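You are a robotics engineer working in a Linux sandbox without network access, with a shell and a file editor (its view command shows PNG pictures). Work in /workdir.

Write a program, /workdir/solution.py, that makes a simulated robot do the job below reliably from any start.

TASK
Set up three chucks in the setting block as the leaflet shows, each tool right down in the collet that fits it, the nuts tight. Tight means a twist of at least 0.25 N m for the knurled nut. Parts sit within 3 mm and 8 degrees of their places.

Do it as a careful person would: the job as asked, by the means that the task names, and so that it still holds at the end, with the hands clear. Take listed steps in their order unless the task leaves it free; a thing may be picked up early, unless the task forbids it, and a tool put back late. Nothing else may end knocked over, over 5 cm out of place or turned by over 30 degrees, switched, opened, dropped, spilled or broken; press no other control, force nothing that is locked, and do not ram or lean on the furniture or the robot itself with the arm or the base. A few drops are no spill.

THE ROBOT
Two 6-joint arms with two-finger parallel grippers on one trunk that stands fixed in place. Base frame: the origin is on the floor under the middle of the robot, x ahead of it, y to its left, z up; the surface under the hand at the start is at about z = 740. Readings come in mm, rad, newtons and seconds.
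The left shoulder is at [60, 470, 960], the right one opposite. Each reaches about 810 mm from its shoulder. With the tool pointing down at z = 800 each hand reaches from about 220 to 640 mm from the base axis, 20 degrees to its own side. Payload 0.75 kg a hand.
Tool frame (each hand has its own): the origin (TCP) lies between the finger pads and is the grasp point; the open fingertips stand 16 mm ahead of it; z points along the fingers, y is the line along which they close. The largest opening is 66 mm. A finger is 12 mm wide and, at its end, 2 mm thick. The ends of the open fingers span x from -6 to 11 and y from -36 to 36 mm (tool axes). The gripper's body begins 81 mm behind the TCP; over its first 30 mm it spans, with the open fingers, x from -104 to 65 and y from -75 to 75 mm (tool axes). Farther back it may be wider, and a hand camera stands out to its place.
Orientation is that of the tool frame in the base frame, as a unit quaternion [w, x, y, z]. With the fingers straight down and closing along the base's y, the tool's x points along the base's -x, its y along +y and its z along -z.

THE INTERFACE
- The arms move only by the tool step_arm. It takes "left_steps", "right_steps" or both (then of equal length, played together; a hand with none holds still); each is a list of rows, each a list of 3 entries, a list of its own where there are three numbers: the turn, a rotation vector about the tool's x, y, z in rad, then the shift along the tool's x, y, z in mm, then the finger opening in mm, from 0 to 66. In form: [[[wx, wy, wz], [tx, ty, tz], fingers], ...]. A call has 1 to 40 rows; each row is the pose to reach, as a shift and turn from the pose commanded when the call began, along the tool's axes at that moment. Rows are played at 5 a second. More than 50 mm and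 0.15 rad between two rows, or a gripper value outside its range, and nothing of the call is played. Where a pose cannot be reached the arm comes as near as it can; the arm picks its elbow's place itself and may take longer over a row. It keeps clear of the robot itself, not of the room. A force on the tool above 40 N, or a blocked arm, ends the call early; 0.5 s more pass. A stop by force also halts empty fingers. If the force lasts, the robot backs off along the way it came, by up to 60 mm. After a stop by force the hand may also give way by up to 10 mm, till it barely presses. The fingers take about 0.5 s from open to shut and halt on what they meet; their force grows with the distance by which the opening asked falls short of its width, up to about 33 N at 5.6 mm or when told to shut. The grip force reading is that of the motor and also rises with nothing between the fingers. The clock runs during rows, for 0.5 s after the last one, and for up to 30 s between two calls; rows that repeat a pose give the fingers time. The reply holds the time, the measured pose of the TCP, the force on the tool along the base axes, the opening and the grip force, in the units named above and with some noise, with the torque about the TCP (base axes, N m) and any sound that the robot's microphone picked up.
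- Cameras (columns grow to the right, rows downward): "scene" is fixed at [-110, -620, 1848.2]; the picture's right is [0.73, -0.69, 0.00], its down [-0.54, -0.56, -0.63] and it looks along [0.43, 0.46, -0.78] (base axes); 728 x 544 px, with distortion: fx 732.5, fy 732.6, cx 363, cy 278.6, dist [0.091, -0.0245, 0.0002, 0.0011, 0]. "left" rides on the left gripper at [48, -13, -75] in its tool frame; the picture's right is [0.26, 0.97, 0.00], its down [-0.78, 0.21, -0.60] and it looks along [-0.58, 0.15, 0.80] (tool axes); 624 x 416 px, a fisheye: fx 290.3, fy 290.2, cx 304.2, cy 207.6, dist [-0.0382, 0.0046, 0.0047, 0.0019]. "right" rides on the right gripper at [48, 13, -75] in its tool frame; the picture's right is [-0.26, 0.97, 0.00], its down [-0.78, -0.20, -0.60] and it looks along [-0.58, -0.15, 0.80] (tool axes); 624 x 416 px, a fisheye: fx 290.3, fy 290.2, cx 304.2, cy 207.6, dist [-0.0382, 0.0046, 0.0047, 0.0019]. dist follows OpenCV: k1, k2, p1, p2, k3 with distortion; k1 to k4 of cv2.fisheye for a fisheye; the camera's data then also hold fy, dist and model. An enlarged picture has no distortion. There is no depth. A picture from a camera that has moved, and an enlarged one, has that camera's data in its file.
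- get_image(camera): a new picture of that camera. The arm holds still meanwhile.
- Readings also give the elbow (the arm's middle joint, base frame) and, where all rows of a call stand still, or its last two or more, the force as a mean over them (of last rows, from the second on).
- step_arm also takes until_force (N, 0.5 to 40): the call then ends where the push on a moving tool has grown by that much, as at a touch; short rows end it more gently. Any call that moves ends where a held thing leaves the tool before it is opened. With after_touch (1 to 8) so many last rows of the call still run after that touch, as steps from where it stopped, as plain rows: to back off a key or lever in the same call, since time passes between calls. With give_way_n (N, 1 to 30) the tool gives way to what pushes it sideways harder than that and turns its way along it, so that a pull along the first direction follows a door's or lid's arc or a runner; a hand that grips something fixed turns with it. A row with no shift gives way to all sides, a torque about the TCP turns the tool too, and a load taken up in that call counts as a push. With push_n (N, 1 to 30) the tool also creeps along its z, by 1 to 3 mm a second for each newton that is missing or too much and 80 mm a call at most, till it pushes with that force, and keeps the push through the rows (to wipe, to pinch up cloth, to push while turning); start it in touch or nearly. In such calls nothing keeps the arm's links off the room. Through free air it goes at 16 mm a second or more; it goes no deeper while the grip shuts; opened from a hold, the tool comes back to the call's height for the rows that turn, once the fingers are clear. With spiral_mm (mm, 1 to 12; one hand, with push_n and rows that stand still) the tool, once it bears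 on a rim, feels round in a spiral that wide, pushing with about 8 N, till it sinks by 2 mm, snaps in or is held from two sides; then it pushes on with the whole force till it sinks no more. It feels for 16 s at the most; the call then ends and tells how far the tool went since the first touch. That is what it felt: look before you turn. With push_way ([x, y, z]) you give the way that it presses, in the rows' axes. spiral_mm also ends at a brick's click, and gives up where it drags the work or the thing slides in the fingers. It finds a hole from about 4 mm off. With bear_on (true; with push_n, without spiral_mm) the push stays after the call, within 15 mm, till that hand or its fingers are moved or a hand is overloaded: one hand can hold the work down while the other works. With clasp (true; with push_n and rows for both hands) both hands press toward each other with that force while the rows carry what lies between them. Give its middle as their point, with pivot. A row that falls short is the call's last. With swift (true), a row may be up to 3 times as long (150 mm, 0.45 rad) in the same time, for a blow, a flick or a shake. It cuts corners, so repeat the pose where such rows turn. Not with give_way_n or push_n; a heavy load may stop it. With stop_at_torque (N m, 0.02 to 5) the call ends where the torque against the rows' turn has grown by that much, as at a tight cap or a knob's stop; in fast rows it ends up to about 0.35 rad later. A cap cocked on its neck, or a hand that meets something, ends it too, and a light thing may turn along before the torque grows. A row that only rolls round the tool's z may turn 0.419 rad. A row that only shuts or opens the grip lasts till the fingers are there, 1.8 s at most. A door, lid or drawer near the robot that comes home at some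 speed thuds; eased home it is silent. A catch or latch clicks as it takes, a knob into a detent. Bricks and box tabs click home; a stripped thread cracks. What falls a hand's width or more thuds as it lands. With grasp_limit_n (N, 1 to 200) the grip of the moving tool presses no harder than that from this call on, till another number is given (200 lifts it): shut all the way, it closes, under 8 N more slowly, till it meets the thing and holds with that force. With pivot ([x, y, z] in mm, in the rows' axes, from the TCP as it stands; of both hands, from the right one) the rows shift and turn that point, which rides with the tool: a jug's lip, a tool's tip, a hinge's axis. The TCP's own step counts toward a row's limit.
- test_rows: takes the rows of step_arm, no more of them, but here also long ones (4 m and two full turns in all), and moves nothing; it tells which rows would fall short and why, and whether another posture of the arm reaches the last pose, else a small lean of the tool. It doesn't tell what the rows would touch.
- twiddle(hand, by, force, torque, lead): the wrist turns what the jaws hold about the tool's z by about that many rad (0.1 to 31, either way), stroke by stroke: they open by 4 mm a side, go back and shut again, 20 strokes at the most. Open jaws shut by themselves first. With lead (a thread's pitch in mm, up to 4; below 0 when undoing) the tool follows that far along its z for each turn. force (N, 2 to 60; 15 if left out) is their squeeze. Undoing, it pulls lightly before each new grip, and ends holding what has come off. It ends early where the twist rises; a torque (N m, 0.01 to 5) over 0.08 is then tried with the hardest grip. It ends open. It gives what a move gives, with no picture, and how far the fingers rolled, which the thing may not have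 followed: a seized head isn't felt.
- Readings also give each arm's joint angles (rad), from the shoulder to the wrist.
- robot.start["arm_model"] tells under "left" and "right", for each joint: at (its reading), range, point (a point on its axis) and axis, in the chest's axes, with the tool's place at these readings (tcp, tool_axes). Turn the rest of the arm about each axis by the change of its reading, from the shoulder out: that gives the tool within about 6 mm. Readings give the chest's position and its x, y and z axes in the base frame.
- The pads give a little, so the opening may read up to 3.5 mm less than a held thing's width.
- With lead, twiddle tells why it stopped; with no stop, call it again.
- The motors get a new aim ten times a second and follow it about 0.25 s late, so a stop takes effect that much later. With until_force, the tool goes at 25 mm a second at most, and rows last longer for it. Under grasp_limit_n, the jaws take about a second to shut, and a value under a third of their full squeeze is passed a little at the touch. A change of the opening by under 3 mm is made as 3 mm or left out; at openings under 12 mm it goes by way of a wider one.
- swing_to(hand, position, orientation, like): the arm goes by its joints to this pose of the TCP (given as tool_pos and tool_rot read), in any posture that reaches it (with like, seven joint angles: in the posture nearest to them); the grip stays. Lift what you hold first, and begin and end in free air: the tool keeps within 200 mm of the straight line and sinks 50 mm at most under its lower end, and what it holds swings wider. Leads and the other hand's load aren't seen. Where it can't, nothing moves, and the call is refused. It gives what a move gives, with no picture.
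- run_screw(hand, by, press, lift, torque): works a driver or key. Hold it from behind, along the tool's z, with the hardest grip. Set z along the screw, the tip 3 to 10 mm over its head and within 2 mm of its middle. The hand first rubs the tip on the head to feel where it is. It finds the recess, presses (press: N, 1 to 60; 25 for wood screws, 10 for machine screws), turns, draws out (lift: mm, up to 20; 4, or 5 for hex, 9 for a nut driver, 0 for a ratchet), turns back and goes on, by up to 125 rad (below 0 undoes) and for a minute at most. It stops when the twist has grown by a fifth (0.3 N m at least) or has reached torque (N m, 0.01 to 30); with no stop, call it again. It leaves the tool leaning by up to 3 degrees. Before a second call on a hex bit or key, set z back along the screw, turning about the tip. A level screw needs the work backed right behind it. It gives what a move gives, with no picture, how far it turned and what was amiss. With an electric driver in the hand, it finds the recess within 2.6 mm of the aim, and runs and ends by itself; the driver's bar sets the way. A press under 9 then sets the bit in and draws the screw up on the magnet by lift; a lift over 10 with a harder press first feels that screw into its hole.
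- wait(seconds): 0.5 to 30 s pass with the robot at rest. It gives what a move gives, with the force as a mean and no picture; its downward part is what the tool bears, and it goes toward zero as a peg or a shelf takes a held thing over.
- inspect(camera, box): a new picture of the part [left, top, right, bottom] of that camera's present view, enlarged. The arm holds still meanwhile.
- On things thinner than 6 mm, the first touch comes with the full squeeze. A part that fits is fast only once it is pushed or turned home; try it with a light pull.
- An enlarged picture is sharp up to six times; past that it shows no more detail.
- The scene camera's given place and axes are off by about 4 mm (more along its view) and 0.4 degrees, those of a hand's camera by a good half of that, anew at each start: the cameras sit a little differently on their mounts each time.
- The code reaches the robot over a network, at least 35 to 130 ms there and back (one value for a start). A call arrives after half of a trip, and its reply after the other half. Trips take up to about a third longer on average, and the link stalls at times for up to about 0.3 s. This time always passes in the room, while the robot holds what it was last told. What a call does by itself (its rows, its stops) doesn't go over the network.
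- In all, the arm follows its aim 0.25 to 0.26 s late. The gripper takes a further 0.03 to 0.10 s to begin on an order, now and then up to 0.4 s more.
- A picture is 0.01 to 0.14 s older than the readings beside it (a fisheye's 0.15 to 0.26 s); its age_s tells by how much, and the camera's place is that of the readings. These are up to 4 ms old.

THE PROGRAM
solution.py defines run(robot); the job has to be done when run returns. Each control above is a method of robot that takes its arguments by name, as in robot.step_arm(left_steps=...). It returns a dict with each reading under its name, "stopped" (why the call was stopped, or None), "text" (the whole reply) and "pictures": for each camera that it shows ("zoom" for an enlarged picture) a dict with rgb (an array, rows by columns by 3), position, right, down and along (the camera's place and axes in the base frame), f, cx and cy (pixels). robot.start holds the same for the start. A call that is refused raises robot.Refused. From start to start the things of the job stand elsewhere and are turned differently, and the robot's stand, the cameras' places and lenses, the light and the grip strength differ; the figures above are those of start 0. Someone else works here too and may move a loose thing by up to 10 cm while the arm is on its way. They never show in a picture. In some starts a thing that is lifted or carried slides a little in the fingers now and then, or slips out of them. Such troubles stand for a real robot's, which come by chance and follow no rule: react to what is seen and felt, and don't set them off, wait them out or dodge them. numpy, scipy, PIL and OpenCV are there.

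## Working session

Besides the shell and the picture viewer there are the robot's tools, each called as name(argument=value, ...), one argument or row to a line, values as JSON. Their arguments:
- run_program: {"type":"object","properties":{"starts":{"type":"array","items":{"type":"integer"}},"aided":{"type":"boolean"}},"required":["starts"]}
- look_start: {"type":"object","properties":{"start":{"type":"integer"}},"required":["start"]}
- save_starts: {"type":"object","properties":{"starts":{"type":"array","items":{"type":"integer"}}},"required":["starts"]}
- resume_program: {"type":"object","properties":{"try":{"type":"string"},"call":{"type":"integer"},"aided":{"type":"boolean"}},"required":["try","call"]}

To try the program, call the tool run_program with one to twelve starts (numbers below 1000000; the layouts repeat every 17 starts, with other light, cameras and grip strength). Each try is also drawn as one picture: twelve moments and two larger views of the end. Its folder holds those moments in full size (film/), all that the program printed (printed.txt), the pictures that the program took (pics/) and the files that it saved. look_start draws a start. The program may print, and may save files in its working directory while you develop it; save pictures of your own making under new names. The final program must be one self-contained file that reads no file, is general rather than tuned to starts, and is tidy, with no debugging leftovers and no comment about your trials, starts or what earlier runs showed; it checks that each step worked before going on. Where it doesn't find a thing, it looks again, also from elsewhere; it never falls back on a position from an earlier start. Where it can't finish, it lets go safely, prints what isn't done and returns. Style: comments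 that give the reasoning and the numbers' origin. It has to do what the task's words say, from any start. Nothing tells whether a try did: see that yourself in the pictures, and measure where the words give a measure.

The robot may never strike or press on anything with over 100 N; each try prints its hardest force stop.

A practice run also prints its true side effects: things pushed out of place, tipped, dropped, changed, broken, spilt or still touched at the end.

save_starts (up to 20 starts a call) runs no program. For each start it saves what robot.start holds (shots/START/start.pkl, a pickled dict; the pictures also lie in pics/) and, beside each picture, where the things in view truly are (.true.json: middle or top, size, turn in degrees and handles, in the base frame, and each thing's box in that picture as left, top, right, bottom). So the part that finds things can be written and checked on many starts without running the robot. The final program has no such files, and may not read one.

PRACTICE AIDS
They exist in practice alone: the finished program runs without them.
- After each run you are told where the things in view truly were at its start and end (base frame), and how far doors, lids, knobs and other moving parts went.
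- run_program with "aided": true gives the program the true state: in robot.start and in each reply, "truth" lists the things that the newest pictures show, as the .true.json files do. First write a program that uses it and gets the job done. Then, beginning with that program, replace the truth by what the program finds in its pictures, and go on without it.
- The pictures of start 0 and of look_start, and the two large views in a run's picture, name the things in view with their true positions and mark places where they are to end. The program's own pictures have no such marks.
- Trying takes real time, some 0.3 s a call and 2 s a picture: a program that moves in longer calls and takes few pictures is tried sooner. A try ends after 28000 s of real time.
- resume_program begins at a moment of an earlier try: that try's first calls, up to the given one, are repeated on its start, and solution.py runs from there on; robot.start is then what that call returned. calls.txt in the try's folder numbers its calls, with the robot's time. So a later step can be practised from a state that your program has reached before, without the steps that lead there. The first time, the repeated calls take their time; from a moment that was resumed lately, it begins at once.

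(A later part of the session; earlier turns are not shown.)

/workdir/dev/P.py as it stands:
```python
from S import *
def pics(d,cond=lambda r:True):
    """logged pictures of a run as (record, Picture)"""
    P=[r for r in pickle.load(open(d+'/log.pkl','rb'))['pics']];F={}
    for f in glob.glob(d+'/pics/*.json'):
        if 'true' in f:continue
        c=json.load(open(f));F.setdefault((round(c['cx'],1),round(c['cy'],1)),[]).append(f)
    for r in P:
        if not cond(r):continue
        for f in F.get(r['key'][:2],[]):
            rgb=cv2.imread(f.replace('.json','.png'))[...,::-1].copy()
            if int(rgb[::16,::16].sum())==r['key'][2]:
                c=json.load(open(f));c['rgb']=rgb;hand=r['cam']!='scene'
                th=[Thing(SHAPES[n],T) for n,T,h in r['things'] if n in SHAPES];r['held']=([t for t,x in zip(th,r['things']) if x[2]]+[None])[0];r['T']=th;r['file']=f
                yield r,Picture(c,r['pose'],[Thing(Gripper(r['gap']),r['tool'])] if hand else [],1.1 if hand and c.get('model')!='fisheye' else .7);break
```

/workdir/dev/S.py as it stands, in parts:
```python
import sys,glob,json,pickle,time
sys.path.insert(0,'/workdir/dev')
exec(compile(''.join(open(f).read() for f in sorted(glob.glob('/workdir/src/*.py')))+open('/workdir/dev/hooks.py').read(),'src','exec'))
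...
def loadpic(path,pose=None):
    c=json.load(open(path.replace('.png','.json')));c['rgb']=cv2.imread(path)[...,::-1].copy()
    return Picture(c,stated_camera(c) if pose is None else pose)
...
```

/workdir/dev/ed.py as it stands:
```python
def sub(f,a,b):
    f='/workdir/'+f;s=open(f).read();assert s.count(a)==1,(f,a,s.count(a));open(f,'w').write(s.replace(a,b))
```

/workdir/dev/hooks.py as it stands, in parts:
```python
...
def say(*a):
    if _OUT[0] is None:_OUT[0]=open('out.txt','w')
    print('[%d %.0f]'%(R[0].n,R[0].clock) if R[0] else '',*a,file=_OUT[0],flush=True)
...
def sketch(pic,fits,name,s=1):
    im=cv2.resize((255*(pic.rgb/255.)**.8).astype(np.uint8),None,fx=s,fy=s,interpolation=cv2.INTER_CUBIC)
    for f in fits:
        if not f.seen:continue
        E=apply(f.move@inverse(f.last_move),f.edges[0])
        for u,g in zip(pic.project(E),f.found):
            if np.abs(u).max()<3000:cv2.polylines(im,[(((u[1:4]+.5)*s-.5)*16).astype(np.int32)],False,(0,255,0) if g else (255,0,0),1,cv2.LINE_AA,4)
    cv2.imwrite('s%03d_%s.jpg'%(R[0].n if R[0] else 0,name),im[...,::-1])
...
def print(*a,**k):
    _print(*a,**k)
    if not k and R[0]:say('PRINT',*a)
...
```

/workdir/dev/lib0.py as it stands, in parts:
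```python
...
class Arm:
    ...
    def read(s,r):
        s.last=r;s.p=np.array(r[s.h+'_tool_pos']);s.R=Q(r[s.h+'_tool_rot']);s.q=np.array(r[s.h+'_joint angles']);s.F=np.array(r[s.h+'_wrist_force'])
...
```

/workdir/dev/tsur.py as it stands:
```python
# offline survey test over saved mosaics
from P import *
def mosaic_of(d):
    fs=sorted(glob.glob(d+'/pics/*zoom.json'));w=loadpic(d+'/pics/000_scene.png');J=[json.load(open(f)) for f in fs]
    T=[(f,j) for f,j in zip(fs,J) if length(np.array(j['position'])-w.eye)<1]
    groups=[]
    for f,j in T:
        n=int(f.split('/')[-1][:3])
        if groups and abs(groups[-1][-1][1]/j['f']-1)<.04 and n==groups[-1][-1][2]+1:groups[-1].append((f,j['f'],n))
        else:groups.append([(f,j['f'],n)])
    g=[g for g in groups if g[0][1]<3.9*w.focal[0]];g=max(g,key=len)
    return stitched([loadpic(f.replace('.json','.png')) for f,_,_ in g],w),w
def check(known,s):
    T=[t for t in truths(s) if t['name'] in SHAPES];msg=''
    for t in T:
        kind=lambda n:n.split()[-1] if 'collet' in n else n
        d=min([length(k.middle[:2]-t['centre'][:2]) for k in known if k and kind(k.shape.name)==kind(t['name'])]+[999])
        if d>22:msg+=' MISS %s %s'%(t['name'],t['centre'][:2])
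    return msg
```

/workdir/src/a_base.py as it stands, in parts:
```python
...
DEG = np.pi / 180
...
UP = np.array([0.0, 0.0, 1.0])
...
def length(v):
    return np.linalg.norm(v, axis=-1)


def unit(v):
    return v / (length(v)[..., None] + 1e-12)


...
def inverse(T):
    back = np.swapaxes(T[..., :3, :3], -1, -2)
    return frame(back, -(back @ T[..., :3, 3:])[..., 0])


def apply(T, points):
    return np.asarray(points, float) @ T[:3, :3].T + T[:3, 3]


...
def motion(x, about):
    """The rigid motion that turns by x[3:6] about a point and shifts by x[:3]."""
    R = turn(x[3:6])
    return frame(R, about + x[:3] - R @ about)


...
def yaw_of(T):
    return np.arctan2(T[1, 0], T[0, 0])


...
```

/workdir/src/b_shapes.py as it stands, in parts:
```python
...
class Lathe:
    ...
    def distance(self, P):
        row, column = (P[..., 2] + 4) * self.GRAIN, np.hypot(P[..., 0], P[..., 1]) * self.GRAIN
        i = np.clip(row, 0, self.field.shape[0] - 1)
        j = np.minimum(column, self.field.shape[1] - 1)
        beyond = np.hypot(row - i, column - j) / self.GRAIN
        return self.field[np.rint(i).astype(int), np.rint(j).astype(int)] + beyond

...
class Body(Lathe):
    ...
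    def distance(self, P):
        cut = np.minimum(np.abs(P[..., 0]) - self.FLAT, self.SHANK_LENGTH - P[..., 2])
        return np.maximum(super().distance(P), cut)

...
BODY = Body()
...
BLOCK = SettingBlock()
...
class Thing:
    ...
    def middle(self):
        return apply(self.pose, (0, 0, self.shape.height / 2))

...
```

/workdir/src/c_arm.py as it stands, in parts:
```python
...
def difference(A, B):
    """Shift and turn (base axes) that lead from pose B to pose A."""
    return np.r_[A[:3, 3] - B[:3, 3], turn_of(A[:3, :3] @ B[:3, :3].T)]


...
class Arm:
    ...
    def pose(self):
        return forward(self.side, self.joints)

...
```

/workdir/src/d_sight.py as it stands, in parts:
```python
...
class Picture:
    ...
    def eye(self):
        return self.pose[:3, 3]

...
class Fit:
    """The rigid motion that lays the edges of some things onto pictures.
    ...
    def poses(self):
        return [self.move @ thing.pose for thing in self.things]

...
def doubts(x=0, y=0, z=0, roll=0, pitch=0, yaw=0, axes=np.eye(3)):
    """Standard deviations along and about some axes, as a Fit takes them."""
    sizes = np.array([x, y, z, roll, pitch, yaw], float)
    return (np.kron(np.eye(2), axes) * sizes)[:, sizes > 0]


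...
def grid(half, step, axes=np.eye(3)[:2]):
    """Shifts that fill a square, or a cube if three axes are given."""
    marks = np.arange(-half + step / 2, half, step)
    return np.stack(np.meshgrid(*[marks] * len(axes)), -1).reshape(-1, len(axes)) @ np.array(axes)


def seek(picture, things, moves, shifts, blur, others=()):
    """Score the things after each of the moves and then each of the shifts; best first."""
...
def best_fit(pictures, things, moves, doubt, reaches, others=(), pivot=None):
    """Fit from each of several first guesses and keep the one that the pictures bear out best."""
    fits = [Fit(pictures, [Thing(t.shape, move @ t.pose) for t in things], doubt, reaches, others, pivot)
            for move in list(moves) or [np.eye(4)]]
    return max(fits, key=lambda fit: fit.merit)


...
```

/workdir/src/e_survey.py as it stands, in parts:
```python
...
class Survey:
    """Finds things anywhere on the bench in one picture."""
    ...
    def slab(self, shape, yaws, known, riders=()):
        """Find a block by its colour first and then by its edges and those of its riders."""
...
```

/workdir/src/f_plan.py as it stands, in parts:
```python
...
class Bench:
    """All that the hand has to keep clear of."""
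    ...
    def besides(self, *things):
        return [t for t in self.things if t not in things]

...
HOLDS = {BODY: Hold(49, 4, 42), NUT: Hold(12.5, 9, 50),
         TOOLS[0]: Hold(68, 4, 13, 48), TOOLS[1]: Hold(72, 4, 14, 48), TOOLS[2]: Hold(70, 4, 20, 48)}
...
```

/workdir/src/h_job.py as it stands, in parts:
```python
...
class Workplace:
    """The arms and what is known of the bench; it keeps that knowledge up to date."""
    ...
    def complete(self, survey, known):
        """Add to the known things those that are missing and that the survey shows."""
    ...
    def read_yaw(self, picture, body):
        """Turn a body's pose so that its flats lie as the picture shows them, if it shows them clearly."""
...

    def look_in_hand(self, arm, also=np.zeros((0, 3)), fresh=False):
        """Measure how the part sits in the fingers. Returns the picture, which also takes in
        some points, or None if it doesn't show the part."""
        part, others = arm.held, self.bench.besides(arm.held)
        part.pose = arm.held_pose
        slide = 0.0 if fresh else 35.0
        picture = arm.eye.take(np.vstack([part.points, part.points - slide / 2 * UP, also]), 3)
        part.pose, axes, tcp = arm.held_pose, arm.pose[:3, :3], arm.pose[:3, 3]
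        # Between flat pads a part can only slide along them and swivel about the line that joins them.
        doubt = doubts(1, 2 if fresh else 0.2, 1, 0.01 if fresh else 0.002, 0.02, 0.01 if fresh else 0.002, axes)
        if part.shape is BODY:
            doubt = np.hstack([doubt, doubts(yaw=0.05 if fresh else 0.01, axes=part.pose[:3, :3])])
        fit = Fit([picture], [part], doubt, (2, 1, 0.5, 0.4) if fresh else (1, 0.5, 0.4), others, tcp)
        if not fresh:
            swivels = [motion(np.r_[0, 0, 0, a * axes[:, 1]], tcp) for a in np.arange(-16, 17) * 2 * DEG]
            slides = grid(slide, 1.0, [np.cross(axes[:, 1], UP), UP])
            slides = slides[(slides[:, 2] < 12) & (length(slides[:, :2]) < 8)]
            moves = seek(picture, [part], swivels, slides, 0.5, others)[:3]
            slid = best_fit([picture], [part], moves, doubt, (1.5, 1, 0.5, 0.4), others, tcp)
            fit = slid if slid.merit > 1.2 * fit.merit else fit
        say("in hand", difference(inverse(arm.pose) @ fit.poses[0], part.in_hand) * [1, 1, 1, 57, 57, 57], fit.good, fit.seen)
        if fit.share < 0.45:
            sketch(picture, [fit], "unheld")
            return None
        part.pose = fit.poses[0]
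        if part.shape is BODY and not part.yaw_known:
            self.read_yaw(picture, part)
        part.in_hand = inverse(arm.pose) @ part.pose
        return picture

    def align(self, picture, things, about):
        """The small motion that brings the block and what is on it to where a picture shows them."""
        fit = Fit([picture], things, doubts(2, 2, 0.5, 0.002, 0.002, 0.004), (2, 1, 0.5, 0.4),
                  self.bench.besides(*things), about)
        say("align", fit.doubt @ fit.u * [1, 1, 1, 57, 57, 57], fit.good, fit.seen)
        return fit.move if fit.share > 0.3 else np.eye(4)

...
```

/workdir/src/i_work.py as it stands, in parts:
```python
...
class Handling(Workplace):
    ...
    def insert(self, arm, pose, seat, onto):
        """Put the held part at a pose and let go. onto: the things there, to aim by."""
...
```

View /tmp/m.png

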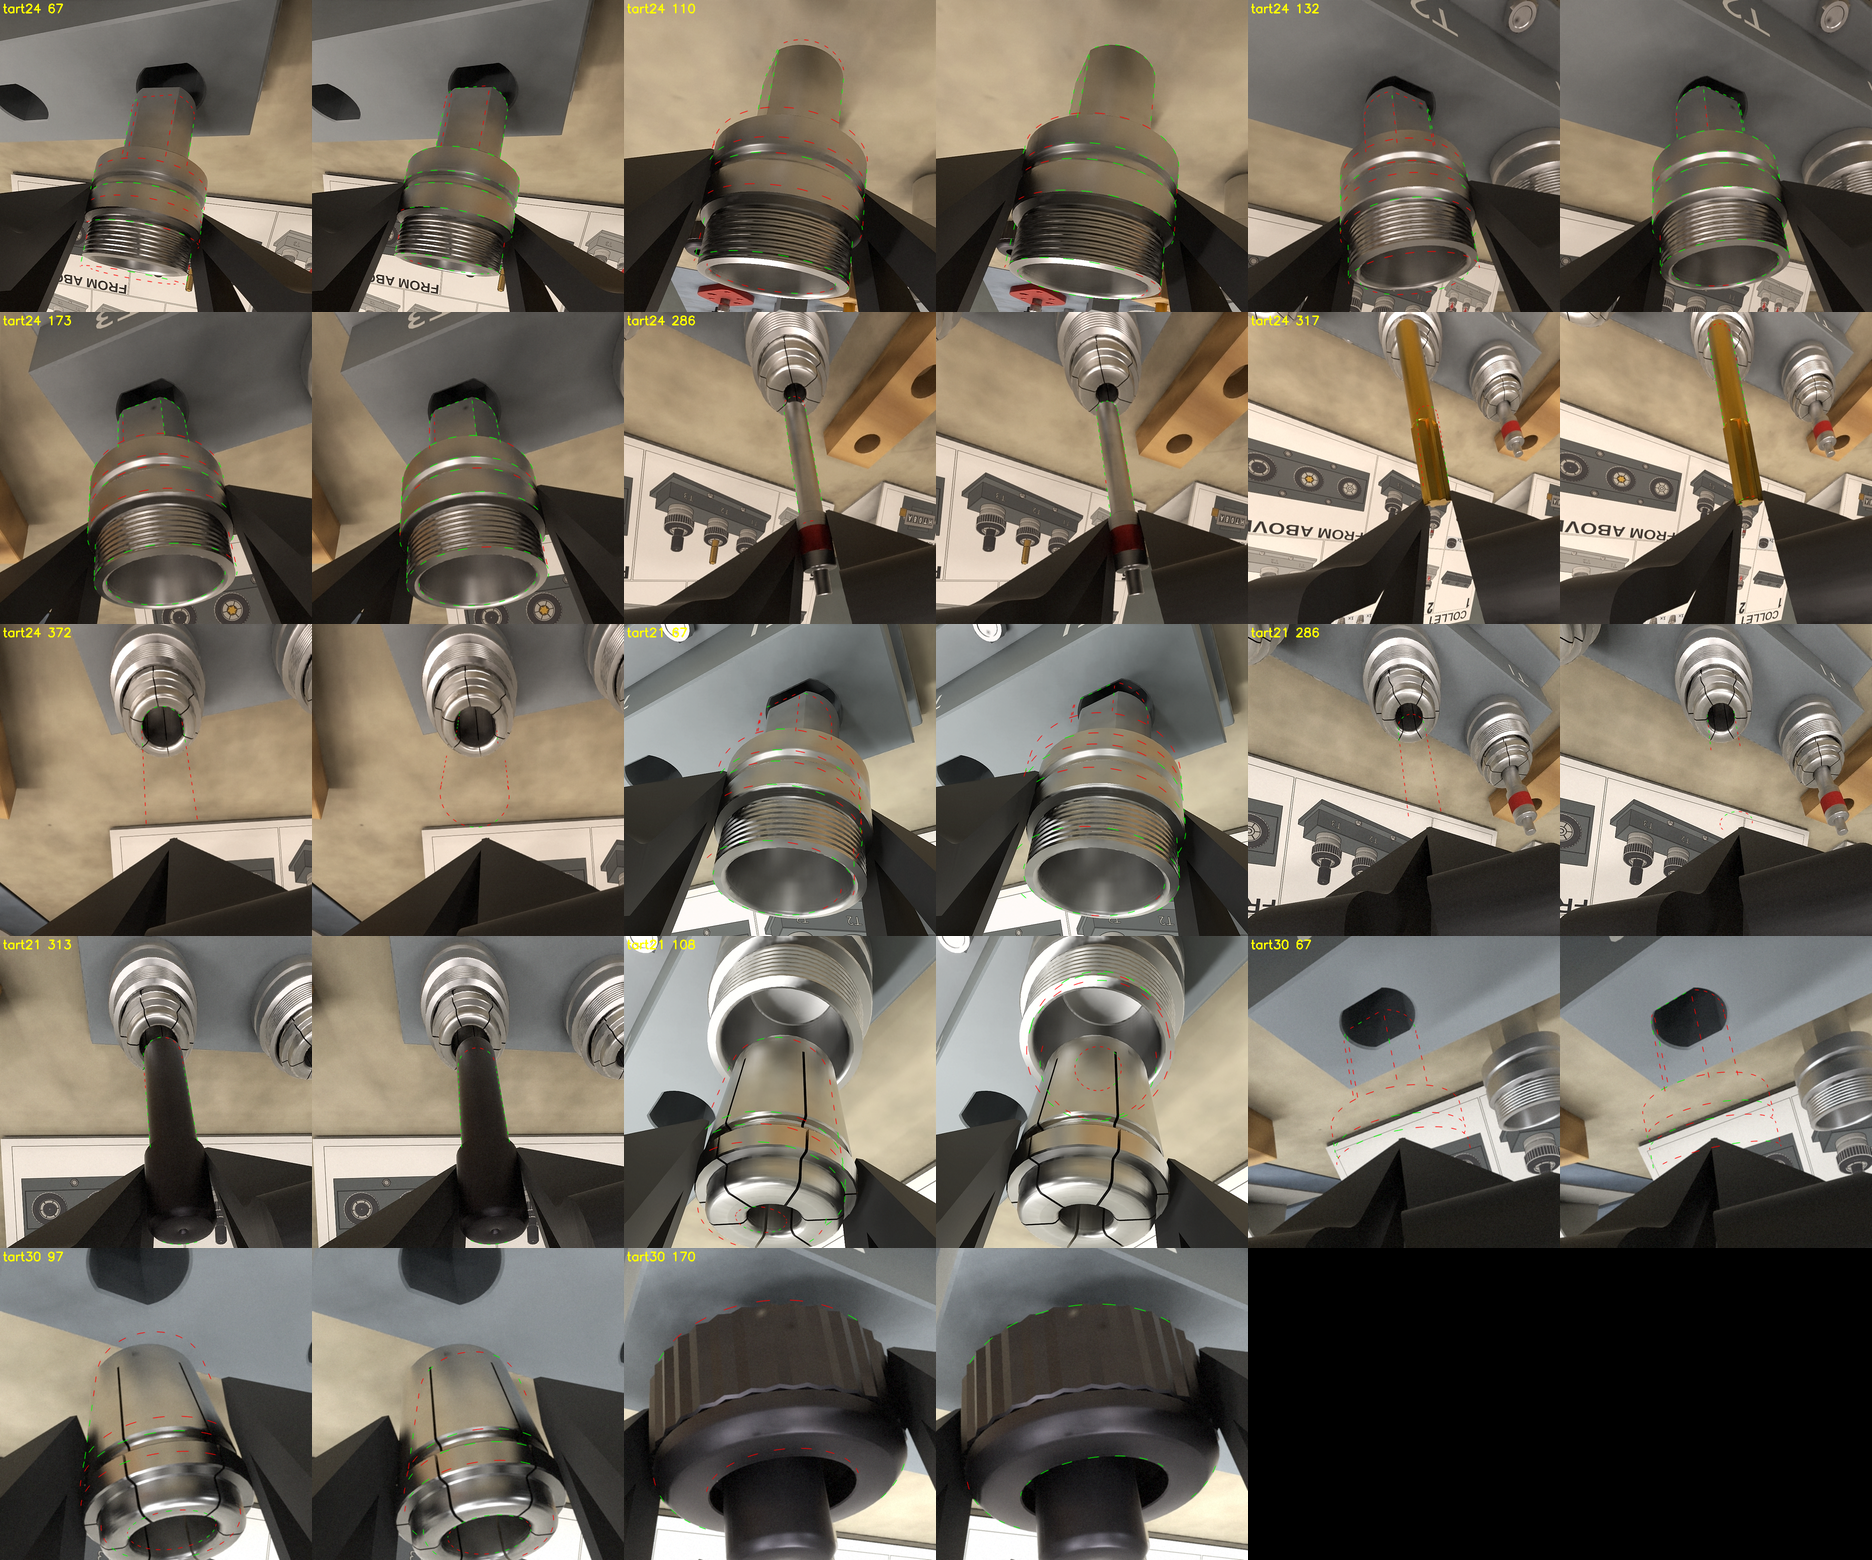

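```bash
cd /workdir; cat > /tmp/e.py <<'E'
import sys;sys.path.insert(0,'/workdir/dev')
from ed import sub
s=open('/workdir/src/h_job.py').read()
a=s.index('    def look_in_hand');b=s.index('    def align')
new='''    def look_in_hand(self, arm, also=np.zeros((0, 3)), fresh=False):
        """Measure how the part sits in the fingers; fresh: they have only just shut on it.
        Returns the picture, which also takes in some points, or None if it doesn't show the part."""
        part, others = arm.held, self.bench.besides(arm.held)
        part.pose = arm.held_pose
        picture = arm.eye.take(np.vstack([part.points, part.points - (0 if fresh else 18) * UP, also]), 3 + 3 * fresh)
        part.pose, axes, tcp = arm.held_pose, arm.pose[:3, :3], arm.pose[:3, 3]
        # Between flat pads a part can only slide along them and swivel about the line that joins them.
        free = doubts(1, 1, 1, 0.01, 0.02, 0.01, axes)
        bound = doubts(1, 0.2, 1, 0.002, 0.02, 0.002, axes)
        if part.shape is BODY:
            free, bound = (np.hstack([d, doubts(yaw=yaw, axes=part.pose[:3, :3])]) for d, yaw in ((free, 0.05), (bound, 0.01)))
        fit = Fit([picture], [part], free if fresh else bound, (1, 0.5, 0.4), others, tcp)
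        if fresh:
            # The fingers push it to their middle, and may set it upright to themselves.
            moves = [motion(np.r_[0, 0, 0, a * np.cross(axes[:, 1], UP)], tcp) for a in np.arange(-3, 4) * DEG]
            shifts = grid(5, 0.5)
        else:
            moves = [motion(np.r_[0, 0, 0, a * axes[:, 1]], tcp) for a in np.arange(-16, 17) * 2 * DEG]
            shifts = grid(40, 1.0, [np.cross(axes[:, 1], UP), UP])
            shifts = shifts[(shifts[:, 2] < 12) & (length(shifts[:, :2]) < 8)]
        moves = seek(picture, [part], moves, shifts, 0.5, others)[:3]
        rival = best_fit([picture], [part], moves, free, (1.5, 1, 0.5, 0.4), others, tcp)
        say("in hand", part.shape.name, fresh, *[(difference(inverse(arm.pose) @ f.poses[0], part.in_hand) * [1, 1, 1, 57, 57, 57], f.good, f.seen) for f in (fit, rival)])
        # One picture tells little about depth, so a fit farther off has to be clearly better.
        fit = rival if rival.merit > (1.1 if fresh else 1.5) * fit.merit else fit
        if fit.share < 0.5:
            sketch(picture, [fit], "unheld")
            return None
        part.pose = fit.poses[0]
        if part.shape is BODY and not part.yaw_known:
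            self.read_yaw(picture, part)
        part.in_hand = inverse(arm.pose) @ part.pose
        return picture

'''
open('/workdir/src/h_job.py','w').write(s[:a]+new+s[b:])
E
python3 /tmp/e.py; cat > /tmp/t26.py <<'E'
import sys;sys.path.insert(0,'dev')
from P import *
import S
class Eye:
    def take(s,*a):return s.p
class A:
    held_pose=property(lambda s:s.pose@s.held.in_hand)
ims=[]
for d in sys.argv[1:]:
  ih=None
  for r,p in pics(d,lambda r:r['cam']!='scene' and r['n']>52):
    h=r['held']
    if h is None:ih=None;continue
    W=Workplace.__new__(Workplace);W.bench=Bench(r['T']);fresh=ih is None
    a=A();a.eye=Eye();a.eye.p=p;a.pose=r['tool'];a.held=h;h.in_hand=inverse(a.pose)@h.pose if fresh else ih;h.yaw_known=True;msg=[]
    S.say=lambda *x:msg.append(x);S.sketch=lambda *x:0
    ok=W.look_in_hand(a,fresh=fresh);m=msg[0];ih=h.in_hand
    f=lambda x:'%s %d/%d'%(' '.join('%5.1f'%v for v in x[0]),x[1],x[2])
    print(d[-9:],r['n'],h.shape.name[:7],'F' if fresh else ' ',f(m[3]),'|',f(m[4]),'y=%.1f'%apply(ih,HOLDS[h.shape].z*UP)[1],'' if ok else 'NONE')
E
python3 /tmp/t26.py runs/025_start24 runs/025_start21 runs/029_start21 runs/029_start30 runs/029_start29
```

```text
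5_start24 62 chuck b F   0.1  -0.9   0.5  -0.7  -0.2  -0.7 100/111 |   0.1  -1.0   0.5  -0.6  -0.3  -0.7 100/108 y=0.4 
5_start24 67 chuck b     0.1   0.0  -0.1  -0.0   0.2   0.0 41/108 |   2.5   0.3   3.0   1.4  -0.1   2.0 99/109 y=0.4 
5_start24 105 chuck b F  -0.1   0.1  -0.1  -0.3   0.0  -0.3 35/100 |  -2.1   0.6   0.3   0.8   0.2  -0.2 92/102 y=0.4 
5_start24 110 chuck b     0.3   0.0  -0.3  -0.0  -0.1   0.1 92/102 |   0.3   0.1  -0.2  -0.1  -0.1   0.1 92/102 y=0.4 
5_start24 126 chuck b F  -0.6   0.2   0.1  -0.2  -0.4   0.4 60/103 |  -0.5   0.5  -0.7  -0.7   0.0   0.6 91/104 y=-0.3 
5_start24 132 chuck b     0.1  -0.0  -0.4   0.0   0.1   0.0 40/104 |   1.4  -0.3   2.3   1.7  -0.2   2.0 98/104 y=-0.2 
5_start24 168 chuck b F  -0.8   0.4   0.3  -0.5  -0.4  -0.2 54/102 |  -1.4   0.4   0.0  -0.8   0.2   0.3 94/100 y=-0.3 
5_start24 173 chuck b     0.3  -0.0  -0.1  -0.0   0.0  -0.1 90/101 |   0.3  -0.1  -0.1  -0.0   0.1  -0.3 91/101 y=-0.3 
5_start24 198 small c F  -0.1  -0.2  -0.1   0.0  -0.1  -0.0 41/74 |   2.2   1.4  -1.3  -0.7  -0.5   0.5 67/77 y=0.1 
5_start24 203 small c     0.1  -0.1   0.4  -0.0  -0.1   0.0 61/77 |  18.2  -0.1  28.4  -0.0 -13.6   0.0 41/74 y=-0.0 
5_start24 227 medium  F   0.3  -0.5  -0.3   0.1   0.2  -0.0 37/58 |   1.0  -0.4  -1.0  -0.1   0.1   0.1 49/60 y=0.4 
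5_start24 232 medium     -0.4  -0.0   0.7   0.0  -0.6  -0.0 48/56 |  -2.1  -0.1   6.3   0.0   2.0  -0.1 48/67 y=0.4 
5_start24 252 large c F  -0.2  -0.0  -0.1   0.0   0.1  -0.0 32/77 |  -1.6   1.3   0.5  -0.7   0.0   0.3 59/78 y=-0.3 
5_start24 257 large c     0.1  -0.0   0.1   0.0  -0.0  -0.0 59/78 |  -2.5   0.1   1.5  -0.0  -3.9   0.0 57/76 y=-0.3 
5_start24 280 edge fi F  -0.1  -0.2   0.1  -0.0  -0.1   0.0 6/16 |  -2.3   1.2   2.0  -0.8   0.1   0.6 12/12 y=-0.8 
5_start24 286 edge fi     0.8  -0.1  -0.8   0.0   0.7  -0.0 33/33 |   0.8  -0.3  -1.5   0.3   0.1  -0.3 34/34 y=-0.9 
5_start24 311 reamer F  -0.4   0.3   0.2  -0.1  -0.2   0.1 14/14 |  -0.8   0.8   0.4  -0.9   0.1   0.5 14/14 y=0.1 
5_start24 317 reamer     0.7  -0.1  -0.3   0.0   0.3  -0.0 9/33 |  40.3   0.5  12.2  -0.1  16.5   0.1 37/44 y=0.5 
5_start24 367 test ba F  -0.6   0.8   0.3  -0.1  -0.3   0.0 12/12 |  -0.9  -0.1   0.6   0.9  -0.2  -0.4 13/13 y=-0.2 
5_start24 372 test ba     0.6   0.1  -0.0  -0.0   0.3   0.0 12/34 |   4.1  -0.0  33.9   0.0 -13.9  -0.0 9/36 y=-0.2 NONE
5_start24 390 knurled F   0.2   0.4   0.2  -0.1  -0.1   0.0 39/47 |   0.6   0.5  -0.2  -0.7   0.0   0.5 41/48 y=0.2 
5_start24 395 knurled    -0.2   0.0   0.3  -0.0  -0.1   0.0 37/47 |  -0.3   0.0   0.4  -0.0  -0.1   0.0 37/47 y=0.3 
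5_start24 397 knurled    -0.1  -0.0   0.2   0.0   0.2  -0.0 31/35 |   0.3  -0.2   0.3   0.1   1.2  -0.1 33/37 y=0.2 
5_start24 409 knurled     0.1   0.0  -0.4  -0.0  -0.0   0.0 37/42 |   0.3  -0.0  -0.8  -0.0   0.1   0.0 36/42 y=0.2 
5_start21 62 chuck b F  -0.5   0.2   0.1   0.1  -0.5  -0.3 40/94 |   0.9   2.6  -0.2   0.9  -0.0  -0.1 92/97 y=0.5 
5_start21 67 chuck b     0.0  -0.0   0.5  -0.0   0.1  -0.0 83/96 |   0.0   0.2   0.5  -1.1   0.1  -2.1 90/98 y=0.4 
5_start21 99 chuck b F  -0.8   0.3   0.6  -0.2  -0.2   0.4 91/99 |  -0.9   0.3   0.7  -0.3  -0.2   0.3 91/99 y=0.2 
5_start21 104 chuck b     0.2  -0.0   0.0   0.0   0.1   0.0 94/99 |   0.2  -0.0   0.1   0.1   0.2   0.1 94/99 y=0.2 
5_start21 142 chuck b F  -0.6  -0.3  -0.0   0.2  -0.4   0.1 36/99 |  -0.8  -1.7  -0.0   0.2  -0.0  -0.1 97/105 y=-0.7 
5_start21 147 chuck b     0.1   0.0  -0.0  -0.0   0.0   0.0 90/103 |   0.1   0.1  -0.0  -0.2   0.0  -0.2 90/103 y=-0.7 
5_start21 171 small c F   0.0   0.3  -0.0  -0.0  -0.1   0.0 40/74 |   0.2   1.3  -0.0   0.3  -0.3  -0.1 64/75 y=0.2 
5_start21 176 small c     0.1   0.0   0.1  -0.0   0.2   0.0 64/76 |   8.6   0.1  29.8   0.0 -17.8  -0.0 30/72 y=0.2 
5_start21 197 medium  F  -0.1   0.3   0.0  -0.0  -0.0   0.0 37/76 |  -0.0   2.0   0.5  -0.8  -0.5   0.4 65/76 y=0.0 
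5_start21 203 medium      0.1   0.0  -0.1   0.0   0.3  -0.0 61/76 |  12.8   1.0  33.3  -0.1 -17.8   0.1 32/68 y=0.0 
5_start21 222 large c F  -0.1  -0.2  -0.0  -0.0   0.0   0.0 43/78 |  -1.4  -1.1   0.8   0.5   0.1  -0.3 59/83 y=-0.3 
5_start21 227 large c     0.1  -0.0   0.1  -0.0   0.1   0.0 59/83 |  15.2  -0.2  26.1  -0.0  -5.7  -0.0 38/77 y=-0.3 
5_start21 248 edge fi F  -0.6   0.2   0.0   0.0  -0.1   0.0 12/19 |  -1.5  -2.0   1.4   0.7  -0.2  -0.6 16/16 y=-0.4 
5_start21 254 edge fi    -0.2   0.0   0.5  -0.0  -0.4   0.0 37/37 |  -0.6  -0.1   5.6   0.1  -5.9  -0.1 40/43 y=-0.4 
5_start21 281 reamer F   0.1  -0.5   0.1   0.1   0.0  -0.1 15/15 |  -1.3  -1.9   0.8   1.6   0.2  -0.9 14/15 y=-1.1 
5_start21 286 reamer    -0.1  -0.0  -0.1   0.0  -0.0  -0.0 7/33 |  16.8  -0.2  33.1   0.0  -5.9  -0.0 12/27 y=-1.1 NONE
5_start21 308 test ba F  -0.1  -0.1   0.1  -0.1  -0.1   0.0 14/17 |  -1.3   0.1   0.5  -0.9   0.1   0.4 17/17 y=-0.9 
5_start21 313 test ba     0.4  -0.0  -0.0   0.0   0.2  -0.0 37/39 |   0.4  -0.1   0.2  -0.0   0.5   0.0 38/39 y=-1.0 
5_start21 336 knurled F  -0.2  -0.5   0.1   0.1   0.5  -0.0 43/47 |  -0.4  -0.7   0.3  -0.0   0.3   0.0 42/47 y=0.2 
5_start21 341 knurled    -0.1  -0.0   0.4   0.0   0.1  -0.0 39/45 |  -0.5  -0.2   1.2   0.0  -0.1  -0.0 41/47 y=0.2 
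5_start21 343 knurled    -0.1  -0.0   0.2   0.0   0.1  -0.0 35/40 |  -0.4  -0.1   0.5   0.0  -0.1  -0.0 30/40 y=0.2 
5_start21 356 knurled    -0.1  -0.0  -0.2  -0.0   0.3   0.0 36/40 |  -0.0  -0.1  -0.4  -0.1   0.3   0.0 36/40 y=0.2 
9_start21 64 chuck b F   0.6  -0.3  -0.3  -0.2   0.4  -1.1 52/103 |   0.5  -0.1   0.1  -1.3  -0.1  -0.7 101/104 y=0.8 
9_start21 69 chuck b     0.1  -0.0   0.0   0.0   0.1   0.0 98/104 |   0.1  -0.1   0.1   0.2   0.1   0.3 96/103 y=0.8 
9_start21 102 small c F   0.0   0.0   0.0   0.1  -0.0  -0.0 29/72 |   0.6   1.3  -0.3   2.0  -0.1  -0.9 68/79 y=1.1 
9_start21 108 small c     0.2   0.0  -0.0   0.0   0.2  -0.0 62/79 |   0.3  -0.1  -0.6   0.0   0.0  -0.0 60/76 y=1.1 
9_start21 134 edge fi F  -0.1  -0.5   0.1   0.0  -0.1  -0.0 12/16 |  -3.2  -0.5   2.7  -0.7   0.2   0.6 13/13 y=-1.6 
9_start21 140 edge fi     0.7  -0.1  -0.5   0.0   0.6  -0.0 32/34 |   9.5  -0.3   8.4   0.0   5.9  -0.0 30/44 y=-1.6 
9_start21 165 knurled F  -0.2   0.1   0.0  -0.1   0.9   0.1 39/47 |  -0.6  -0.1  -0.0  -0.0  -0.1   0.0 39/47 y=-0.7 
9_start21 171 knurled     0.1  -0.0   0.2   0.0   0.1   0.0 35/47 |  -0.4  -0.2   0.3   0.1  -1.2  -0.0 36/47 y=-0.8 
9_start21 173 knurled    -0.1  -0.0  -0.1   0.0  -0.1  -0.0 26/34 |  -0.0  -0.0  -0.1   0.0  -0.2  -0.0 28/34 y=-0.8 
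9_start21 188 knurled    -0.1   0.0  -0.2  -0.0  -0.4   0.0 40/41 |  -0.8  -0.1   0.7  -0.0  -1.8   0.0 36/41 y=-0.8 
9_start30 61 chuck b F   0.0  -0.5   0.7   0.1  -0.1  -0.3 91/108 |   0.1  -0.7   0.7   0.4  -0.1  -0.3 94/108 y=0.7 
9_start30 67 chuck b    -0.2  -0.0   0.0  -0.0  -0.2  -0.0 14/74 |   6.6   0.7   4.8  -0.4   9.3  -0.3 23/88 y=0.7 NONE
9_start30 92 large c F  -0.1   0.1  -0.2  -0.0  -0.2   0.0 37/69 |  -2.6  -1.9   0.7   2.8   0.2  -1.2 46/67 y=0.7 
9_start30 97 large c     0.4  -0.1  -0.6   0.0   0.2   0.0 51/68 |   0.5  -0.1  -0.8  -0.0   0.2   0.0 51/68 y=0.6 
9_start30 116 test ba F   0.4  -0.5   0.3   0.2   0.1  -0.1 17/18 |   2.0  -0.5  -0.7   0.7  -0.3  -0.4 21/24 y=1.1 
9_start30 121 test ba    -1.2  -0.1   0.3   0.0  -0.7  -0.0 38/46 |  -1.2  -0.2   0.7  -0.2   0.0   0.1 37/45 y=1.0 
9_start30 147 knurled F   0.3   0.6   0.2   0.0   0.1  -0.0 19/46 |   0.3   1.7   0.1  -0.1   0.0   0.0 43/46 y=1.0 
9_start30 153 knurled     0.1  -0.0   0.2  -0.0   0.1   0.0 32/46 |   0.0  -0.1   0.3  -0.1   0.1   0.0 33/46 y=1.0 
9_start30 155 knurled     0.0  -0.1  -0.2   0.0  -0.1   0.0 25/34 |  -0.1  -0.2   0.0  -0.0  -0.2   0.0 25/34 y=0.9 
9_start30 170 knurled     0.1  -0.0   0.3   0.0   0.1  -0.0 9/25 |   0.5  -0.1   0.1  -0.1   3.7   0.0 23/24 y=0.8 
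```

```bash
cd /workdir; cat > /tmp/e.py <<'E'
import sys;sys.path.insert(0,'/workdir/dev')
from ed import sub
sub('src/h_job.py','''        free = doubts(1, 1, 1, 0.01, 0.02, 0.01, axes)
''','''        free = doubts(1.5, 1.5, 0.4, 0.01, 0.01, 0.01) if fresh else doubts(1, 1, 1, 0.01, 0.02, 0.01, axes)
''')
sub('src/h_job.py','''        if fit.share < 0.5:
            sketch(picture, [fit], "unheld")''','''        if fit.share < 0.55:
            sketch(picture, [fit], "unheld")''')
E
python3 /tmp/e.py; python3 /tmp/t26.py runs/025_start24 runs/025_start21 runs/029_start21 runs/029_start30 | grep -E "edge|reamer|test|NONE"; cat /tmp/t8.py; ls runs/013_start23 runs/013_start23/pics | head -40; cat runs/013_start23/out.txt
```

```text
5_start24 280 edge fi F  -0.0  -0.3   0.0  -0.0  -0.0   0.0 6/16 |  -2.2   1.2   1.9  -0.8   0.0   0.6 12/12 y=-0.7 
5_start24 286 edge fi     0.7  -0.2  -0.8   0.0   0.6  -0.0 32/33 |   0.7  -0.3  -1.4   0.4   0.1  -0.3 34/34 y=-0.8 
5_start24 311 reamer F  -0.3   0.3   0.2  -0.1  -0.1   0.1 14/14 |  -0.8   0.8   0.4  -0.9   0.0   0.5 14/14 y=0.1 
5_start24 317 reamer     0.8  -0.1  -0.3   0.0   0.4  -0.0 9/33 |  39.5   0.2  13.4  -0.0  16.3   0.0 34/44 y=0.3 
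5_start24 367 test ba F  -0.6   0.7   0.3  -0.1  -0.1   0.0 12/12 |  -0.9  -0.1   0.4   0.8  -0.0  -0.4 13/13 y=-0.2 
5_start24 372 test ba     0.5   0.1   0.0  -0.0   0.2   0.0 11/34 |   3.3  -0.2  33.1   0.1 -14.0  -0.1 11/39 y=-0.2 NONE
5_start21 248 edge fi F  -0.2   0.3   0.2   0.0  -0.0  -0.0 8/17 |  -1.4  -2.0   1.2   0.7  -0.1  -0.6 16/16 y=-0.4 
5_start21 254 edge fi    -0.3   0.0   0.6  -0.0  -0.5   0.0 37/37 |  -0.7  -0.1   5.8   0.1  -6.0  -0.1 40/43 y=-0.4 
5_start21 281 reamer F   0.2  -0.4  -0.0   0.1  -0.0  -0.0 15/15 |  -1.2  -1.5   0.7   0.9   0.0  -0.5 13/14 y=-1.1 
5_start21 286 reamer    -0.1  -0.0   0.0   0.0  -0.1  -0.0 6/33 |  17.6  -0.3  31.1   0.1  -2.0  -0.0 10/24 y=-1.1 NONE
5_start21 308 test ba F  -0.0  -0.1   0.0  -0.1  -0.0   0.0 14/17 |  -1.4   0.1   0.6  -0.9   0.0   0.4 17/17 y=-1.0 
5_start21 313 test ba     0.5  -0.0  -0.1   0.0   0.3  -0.0 38/39 |   0.5  -0.0  -0.2   0.0   0.2  -0.0 37/39 y=-1.0 
9_start21 134 edge fi F  -0.3  -0.5   0.3   0.0  -0.0  -0.0 14/16 |  -3.1  -1.1   2.7  -0.0   0.0   0.0 14/14 y=-1.2 
9_start21 140 edge fi     0.7   0.1  -0.0  -0.0   0.2   0.0 33/35 |   1.1  -0.2   6.1   0.1  -4.0  -0.1 40/41 y=-1.1 
9_start30 67 chuck b    -0.3  -0.0   0.1  -0.0  -0.2   0.0 14/74 |   6.5   0.8   4.9  -0.5   9.3  -0.3 25/88 y=0.8 NONE
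9_start30 116 test ba F   0.4  -0.4  -0.1   0.1   0.0  -0.1 16/18 |   1.3  -0.7  -0.9   0.8  -0.1  -0.4 21/24 y=1.1 
9_start30 121 test ba    -0.5  -0.1   0.6   0.0  -0.4  -0.0 36/46 |  -0.5  -0.0   0.8  -0.2  -0.2   0.1 38/46 y=1.0 
import sys;sys.path.insert(0,'dev')
from tsur import *
D=sorted(glob.glob('runs/013*')+glob.glob('runs/014*')+glob.glob('runs/020*')+glob.glob('runs/024*'))[int(sys.argv[1])::2]
for d in D:
    t0=time.time();s=int(d.split('start')[1]);m,w=mosaic_of(d);S=Survey(m)
    known=[Survey(loadpic(d+'/pics/003_scene.png')).slab(BLOCK,np.arange(-12,13,2)*DEG,[])];yaws=np.arange(0,180,3)*DEG
    tb=S.slab(TOOL_BLOCK,yaws,known,[Thing(TOOLS[1],h) for h in TOOL_HOLES]);known+=[tb]+S.tools_in(tb);known+=[S.slab(CHUCK_BLOCK,yaws,known)]
    o=''
    for sh in([NUT],[BODY],COLLETS):
        P=S.parts(sh,5,known);F=[Fit([m],[t],doubts(1,1),(1,),known) for t in P];o+=' | '+' '.join('%d/%d'%(f.good,f.seen) for f in F);known+=P[:3]
    print(d,o,check(known,s),'%.0fs'%(time.time()-t0),flush=True)
runs/013_start23:
calls.txt
film
film.png
mosaic.pkl
mosaic.png
pics
printed.txt
solution.py

runs/013_start23/pics:
000_left.json
000_left.png
000_right.json
000_right.png
000_scene.json
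000_scene.png
003_scene.json
003_scene.png
004_zoom.json
004_zoom.png
005_zoom.json
005_zoom.png
006_zoom.json
006_zoom.png
007_zoom.json
007_zoom.pngcat: runs/013_start23/out.txt: No such file or directory
```

```bash
cd /workdir; cat > /tmp/e.py <<'E'
import sys;sys.path.insert(0,'/workdir/dev')
from ed import sub
s=open('/workdir/src/h_job.py').read()
a=s.index('    def look_in_hand');b=s.index('    def align')
new='''    def look_in_hand(self, arm, also=np.zeros((0, 3)), fresh=False):
        """Measure how the part sits in the fingers; fresh: they have only just shut on it.
        Returns the picture, which also takes in some points, or None if it doesn't show the part."""
        part, others = arm.held, self.bench.besides(arm.held)
        part.pose = arm.held_pose
        picture = arm.eye.take(np.vstack([part.points, part.points - (0 if fresh else 18) * UP, also]), 4)
        part.pose, tcp, across = arm.held_pose, arm.pose[:3, 3], arm.pose[:3, 1]
        ahead = unit(np.cross(across, UP))
        axes = np.stack([ahead, across, np.cross(ahead, across)], 1)
        if fresh:
            # Shutting fingers push it across. The thinner it is, the less a picture tells of its distance.
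            near = part.shape.radius / 10
            doubt = wide = doubts(near / 2, 1.5, 0.4, 0.01, 0.01, 0.01, axes)
            turns, shifts = np.arange(-3, 4)[:, None] * DEG * ahead, grid(5, 0.5, [ahead, across])
            shifts = shifts[np.abs(shifts @ ahead) < near]
        else:
            # Between flat pads it can only slide along them and swivel about the line that joins them.
            doubt, wide = doubts(1, 0.2, 1, 0.002, 0.02, 0.002, axes), doubts(1, 1, 1, 0.01, 0.02, 0.01, axes)
            turns, shifts = np.arange(-32, 33, 2)[:, None] * DEG * across, grid(40, 1.0, [ahead, UP])
            shifts = shifts[(np.abs(shifts @ ahead) < 8) & (shifts[:, 2] < 12)]
        if part.shape is BODY:
            doubt, wide = (np.hstack([d, doubts(yaw=0.03, axes=part.pose[:3, :3])]) for d in (doubt, wide))
        fit = Fit([picture], [part], doubt, (1, 0.5, 0.4), others, tcp)
        moves = seek(picture, [part], [motion(np.r_[0, 0, 0, t], tcp) for t in turns], shifts, 0.5, others)[:3]
        rival = best_fit([picture], [part], moves, wide, (1.5, 1, 0.5, 0.4), others, tcp)
        say("in hand", part.shape.name, fresh, *[(difference(f.poses[0], part.pose).reshape(2, 3) @ axes * [[1], [57]]).ravel() for f in (fit, rival)], "%d/%d %d/%d" % (fit.good, fit.seen, rival.good, rival.seen))
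        # One picture tells little about depth, so a fit farther off has to be clearly better.
        fit = rival if rival.merit > (1.1 if fresh else 1.5) * fit.merit else fit
        if fit.share < 0.55:
            sketch(picture, [fit], "unheld")
            return None
        part.pose = fit.poses[0]
        if part.shape is BODY and not part.yaw_known:
            self.read_yaw(picture, part)
        part.in_hand = inverse(arm.pose) @ part.pose
        return picture

'''
open('/workdir/src/h_job.py','w').write(s[:a]+new+s[b:])
s=open('/tmp/t26.py').read()
s=s.replace("f=lambda x:'%s %d/%d'%(' '.join('%5.1f'%v for v in x[0]),x[1],x[2])","f=lambda x:' '.join('%5.1f'%v for v in x)").replace("f(m[4]),","f(m[4]),m[5],")
open('/tmp/t26.py','w').write(s)
E
python3 /tmp/e.py; python3 /tmp/t26.py runs/025_start24 runs/025_start21 runs/029_start21 runs/029_start30 | grep -E "edge|reamer|test|NONE| F "
cat > /tmp/t8.py <<'E'
import sys;sys.path.insert(0,'dev')
from tsur import *
import S as SS
D=sorted(glob.glob('runs/013*')+glob.glob('runs/014*')+glob.glob('runs/020*')+glob.glob('runs/024*')+glob.glob('runs/029*'))[int(sys.argv[1])::2]
for d in D:
    t0=time.time();s=int(d.split('start')[1]);m,w=mosaic_of(d)
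    W=Workplace.__new__(Workplace);W.misses=[];W.overview=Survey(m);msg=[];SS.say=lambda *x:msg.append(x)
    W.block=Survey(loadpic(d+'/pics/003_scene.png')).slab(BLOCK,np.arange(-12,13,2)*DEG,[])
    W.complete(W.overview,[W.block]);K=W.bench.things
    print(d,len(K),'behind %.0f'%msg[0][1],[(t.shape.name,t.middle.round().tolist(),round(yaw_of(t.pose)/DEG)) for t in K if not t.upright],check(K,s),'%.0fs'%(time.time()-t0),flush=True)
E
export OMP_NUM_THREADS=1 OPENBLAS_NUM_THREADS=1; (python3 /tmp/t8.py 0 & python3 /tmp/t8.py 1; wait) 2>&1 | tail -40
```

```text
5_start24 62 chuck b F   0.3  -0.9  -0.4   0.0  -0.3   0.5 |   0.3  -0.8  -0.4   0.1  -0.3   0.4 99/111 101/108 y=0.4 
5_start24 105 chuck b F   0.1  -0.0   0.1  -0.1   0.0   0.1 |   2.4   0.6   0.5  -0.9   0.1  -0.2 36/101 81/102 y=0.6 
5_start24 126 chuck b F   0.7   0.2   0.1   0.4  -0.2  -0.2 |   0.4   0.5   0.3   1.1   0.2  -0.1 62/103 83/103 y=-0.5 
5_start24 168 chuck b F   0.8   0.4  -0.1   0.4  -0.3   0.3 |   1.3   0.3   0.5   0.8   0.2  -0.1 56/101 94/101 y=-0.3 
5_start24 198 small c F   0.0  -0.2   0.1  -0.1  -0.0  -0.0 |  -1.2  -1.6   0.1   1.1   0.0   0.0 40/74 45/73 y=-3.0 
5_start24 203 small c    -0.5   0.0   0.2   0.0   0.3   0.0 |   9.7   0.3 -30.5   0.1 -26.0  -0.0 31/72 29/71 y=-3.0 NONE
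5_start24 227 medium  F  -0.3  -0.5   0.0  -0.1   0.1  -0.0 |  -1.3  -0.4  -0.1   0.1   0.0   0.0 37/58 49/60 y=0.4 
5_start24 252 large c F   0.2  -0.1   0.1  -0.0  -0.0   0.0 |   1.7   1.3   0.2   0.8  -0.1  -0.0 32/77 58/78 y=-0.2 
5_start24 280 edge fi F   0.0  -0.3  -0.0   0.0  -0.0  -0.0 |  -0.2   1.9  -0.0   1.0  -0.0  -0.0 6/16 13/15 y=0.0 
5_start24 286 edge fi    -0.5  -0.1   0.0  -0.0   0.2  -0.0 |  -0.6  -0.5   3.7  -0.3  -2.1  -0.0 25/36 27/34 y=-0.1 
5_start24 311 reamer F   0.1   0.3   0.0   0.1  -0.1   0.0 |   0.3   0.3   0.0   0.1  -0.1  -0.0 13/14 14/14 y=0.2 
5_start24 317 reamer    -0.6  -0.1  -0.1  -0.0   0.3  -0.0 | -27.8   0.6 -30.3   0.3  18.5  -0.0 8/33 36/40 y=0.4 
5_start24 367 test ba F   0.2   0.8  -0.0   0.1  -0.1   0.0 |   0.4   0.8   0.0   0.0  -0.1   0.0 12/12 12/12 y=-0.1 
5_start24 372 test ba    -0.1   0.0  -0.1   0.0   0.1  -0.0 |  10.8  -0.3 -31.3  -0.2 -14.0   0.0 12/34 11/38 y=-0.1 NONE
5_start24 390 knurled F  -0.4   0.5  -0.2   0.0  -0.0   0.0 |  -0.5   0.5  -0.1   0.0  -0.0  -0.0 40/47 39/47 y=0.3 
5_start21 62 chuck b F   0.4   0.3   0.0  -0.1  -0.3   0.2 |  -0.9   2.6  -0.1  -0.8  -0.0   0.1 41/93 92/97 y=0.4 
5_start21 99 chuck b F   1.0   0.3  -0.1   0.3  -0.2  -0.2 |   1.1   0.3  -0.2   0.3  -0.2  -0.2 91/99 92/99 y=0.2 
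5_start21 142 chuck b F   0.4  -0.2   0.0  -0.1  -0.2  -0.0 |   0.7  -1.7   0.2  -0.2  -0.0   0.0 37/99 97/105 y=-0.7 
5_start21 171 small c F  -0.1   0.3  -0.0   0.0  -0.0  -0.0 |  -0.2   1.3  -0.1  -0.3  -0.2  -0.0 40/74 67/77 y=0.1 
5_start21 197 medium  F   0.1   0.3   0.0   0.0   0.0   0.0 |  -0.1   2.1  -0.2   0.9  -0.2  -0.0 37/76 64/76 y=0.1 
5_start21 222 large c F   0.1  -0.2   0.0   0.0   0.0  -0.0 |   1.4  -0.7  -0.1   0.8  -0.3  -0.0 44/78 57/80 y=-0.7 
5_start21 248 edge fi F   0.0   0.3   0.0   0.0  -0.0  -0.0 |   0.3  -2.6   0.0  -2.0  -0.0  -0.0 8/17 12/17 y=0.3 
5_start21 254 edge fi     0.2  -0.0   0.2  -0.0  -0.0   0.0 |   5.8   0.2  -4.2   0.4  -5.8   0.0 19/38 42/43 y=-0.0 
5_start21 281 reamer F   0.0  -0.4  -0.1  -0.1  -0.0  -0.0 |   0.2  -1.1   0.0  -1.0   0.0  -0.0 15/15 14/14 y=-1.2 
5_start21 286 reamer    -0.0  -0.0   0.0  -0.0   0.0   0.0 |   1.6  -0.2 -37.0  -0.1  -5.9  -0.0 6/33 12/27 y=-1.2 NONE
5_start21 308 test ba F   0.0  -0.1  -0.0   0.1  -0.0   0.0 |   1.0   0.3   0.2   1.1  -0.1   0.0 14/17 17/17 y=-0.9 
5_start21 313 test ba    -0.1  -0.1  -0.1  -0.0   0.2   0.0 |   0.0  -0.2  -0.2  -0.1   0.4   0.0 37/39 37/39 y=-1.0 
5_start21 336 knurled F   0.3  -0.5  -0.0  -0.1   0.2  -0.0 |   0.4  -0.6  -0.2   0.0   0.1   0.0 42/47 42/47 y=0.3 
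9_start21 64 chuck b F  -0.5  -0.3   0.1  -0.1   0.3   0.9 |  -0.5  -0.3  -0.2   0.9  -0.1   0.6 54/103 100/103 y=0.8 
9_start21 102 small c F  -0.1   0.1  -0.0  -0.1   0.0  -0.0 |  -0.7   1.3   0.0  -2.2  -0.1   0.0 30/72 68/79 y=1.1 
9_start21 134 edge fi F   0.0  -0.5   0.0  -0.0  -0.0  -0.0 |   0.3   0.1  -0.0   1.0  -0.0   0.0 11/16 16/18 y=-1.0 
9_start21 140 edge fi    -0.2  -0.1   0.1  -0.0   0.2   0.0 |   0.0  -0.4  -9.6  -0.1   2.1  -0.0 24/39 33/44 y=-1.3 
9_start21 165 knurled F   0.7   0.1  -0.1   0.1   0.4   0.0 |   0.7  -0.1   0.3  -0.0  -0.1   0.0 37/47 40/47 y=-0.8 
9_start30 61 chuck b F   0.4  -0.5  -0.4  -0.2  -0.2   0.1 |   0.4  -0.7  -0.4  -0.5  -0.2  -0.1 92/108 96/108 y=0.7 
9_start30 67 chuck b     0.2  -0.0   0.1  -0.0  -0.2   0.1 |  -1.2   0.7  -8.1   0.0   9.3   0.4 14/74 24/88 y=0.7 NONE
9_start30 92 large c F   0.1   0.1   0.1   0.0  -0.0   0.0 |   0.5  -5.0  -0.1  -3.1  -0.0  -0.0 36/69 40/73 y=0.9 NONE
9_start30 116 test ba F  -0.1  -0.5  -0.1  -0.1   0.0  -0.0 |  -0.7  -1.0  -0.1  -1.0  -0.0  -0.0 14/18 20/26 y=0.9 
9_start30 121 test ba    -0.1   0.1  -0.3   0.0  -0.1   0.0 |   3.8  -0.0   0.0   0.0  -4.0  -0.0 35/46 40/46 y=0.9 
9_start30 147 knurled F  -0.3   1.2  -0.1   0.1   0.1   0.0 |  -0.3   1.8  -0.1   0.1   0.0  -0.0 34/46 40/46 y=1.0 
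runs/013_start18 15 behind 696 []  21s
runs/013_start17 15 behind 618 []  22s
runs/013_start19 15 behind 660 []  14s
runs/013_start20 15 behind 660 []  20s
runs/013_start21 15 behind 592 []  13s
runs/013_start22 15 behind 646 []  22s
runs/013_start24 15 behind 660 []  24s
runs/013_start23 15 behind 660 [('chuck body', [633.0, 66.0, 761.0], -93)]  39s
runs/013_start25 15 behind 660 []  20s
runs/013_start26 15 behind 660 []  24s
runs/013_start28 15 behind 660 []  15s
runs/013_start27 15 behind 646 []  21s
runs/014_start19 15 behind 660 []  16s
runs/014_start17 15 behind 618 []  21s
runs/014_start26 15 behind 660 []  24s
runs/014_start22 15 behind 646 []  MISS chuck block [481.0, -26.0] 24s
runs/020_start21 15 behind 592 []  16s
runs/020_start17 15 behind 618 []  20s
runs/024_start21 15 behind 592 []  13s
Traceback (most recent call last):
  File "/tmp/t8.py", line 6, in <module>
    t0=time.time();s=int(d.split('start')[1]);m,w=mosaic_of(d)
                                                  ~~~~~~~~~^^^
  File "/workdir/dev/tsur.py", line 11, in mosaic_of
    g=[g for g in groups if g[0][1]<3.9*w.focal[0]];g=max(g,key=len)
                                                      ~~~^^^^^^^^^^^
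ValueError: max() iterable argument is empty
runs/024_start19 15 behind 660 []  13s
runs/029_start21 15 behind 592 []  14s
runs/029_start30 15 behind 660 []  20s
```

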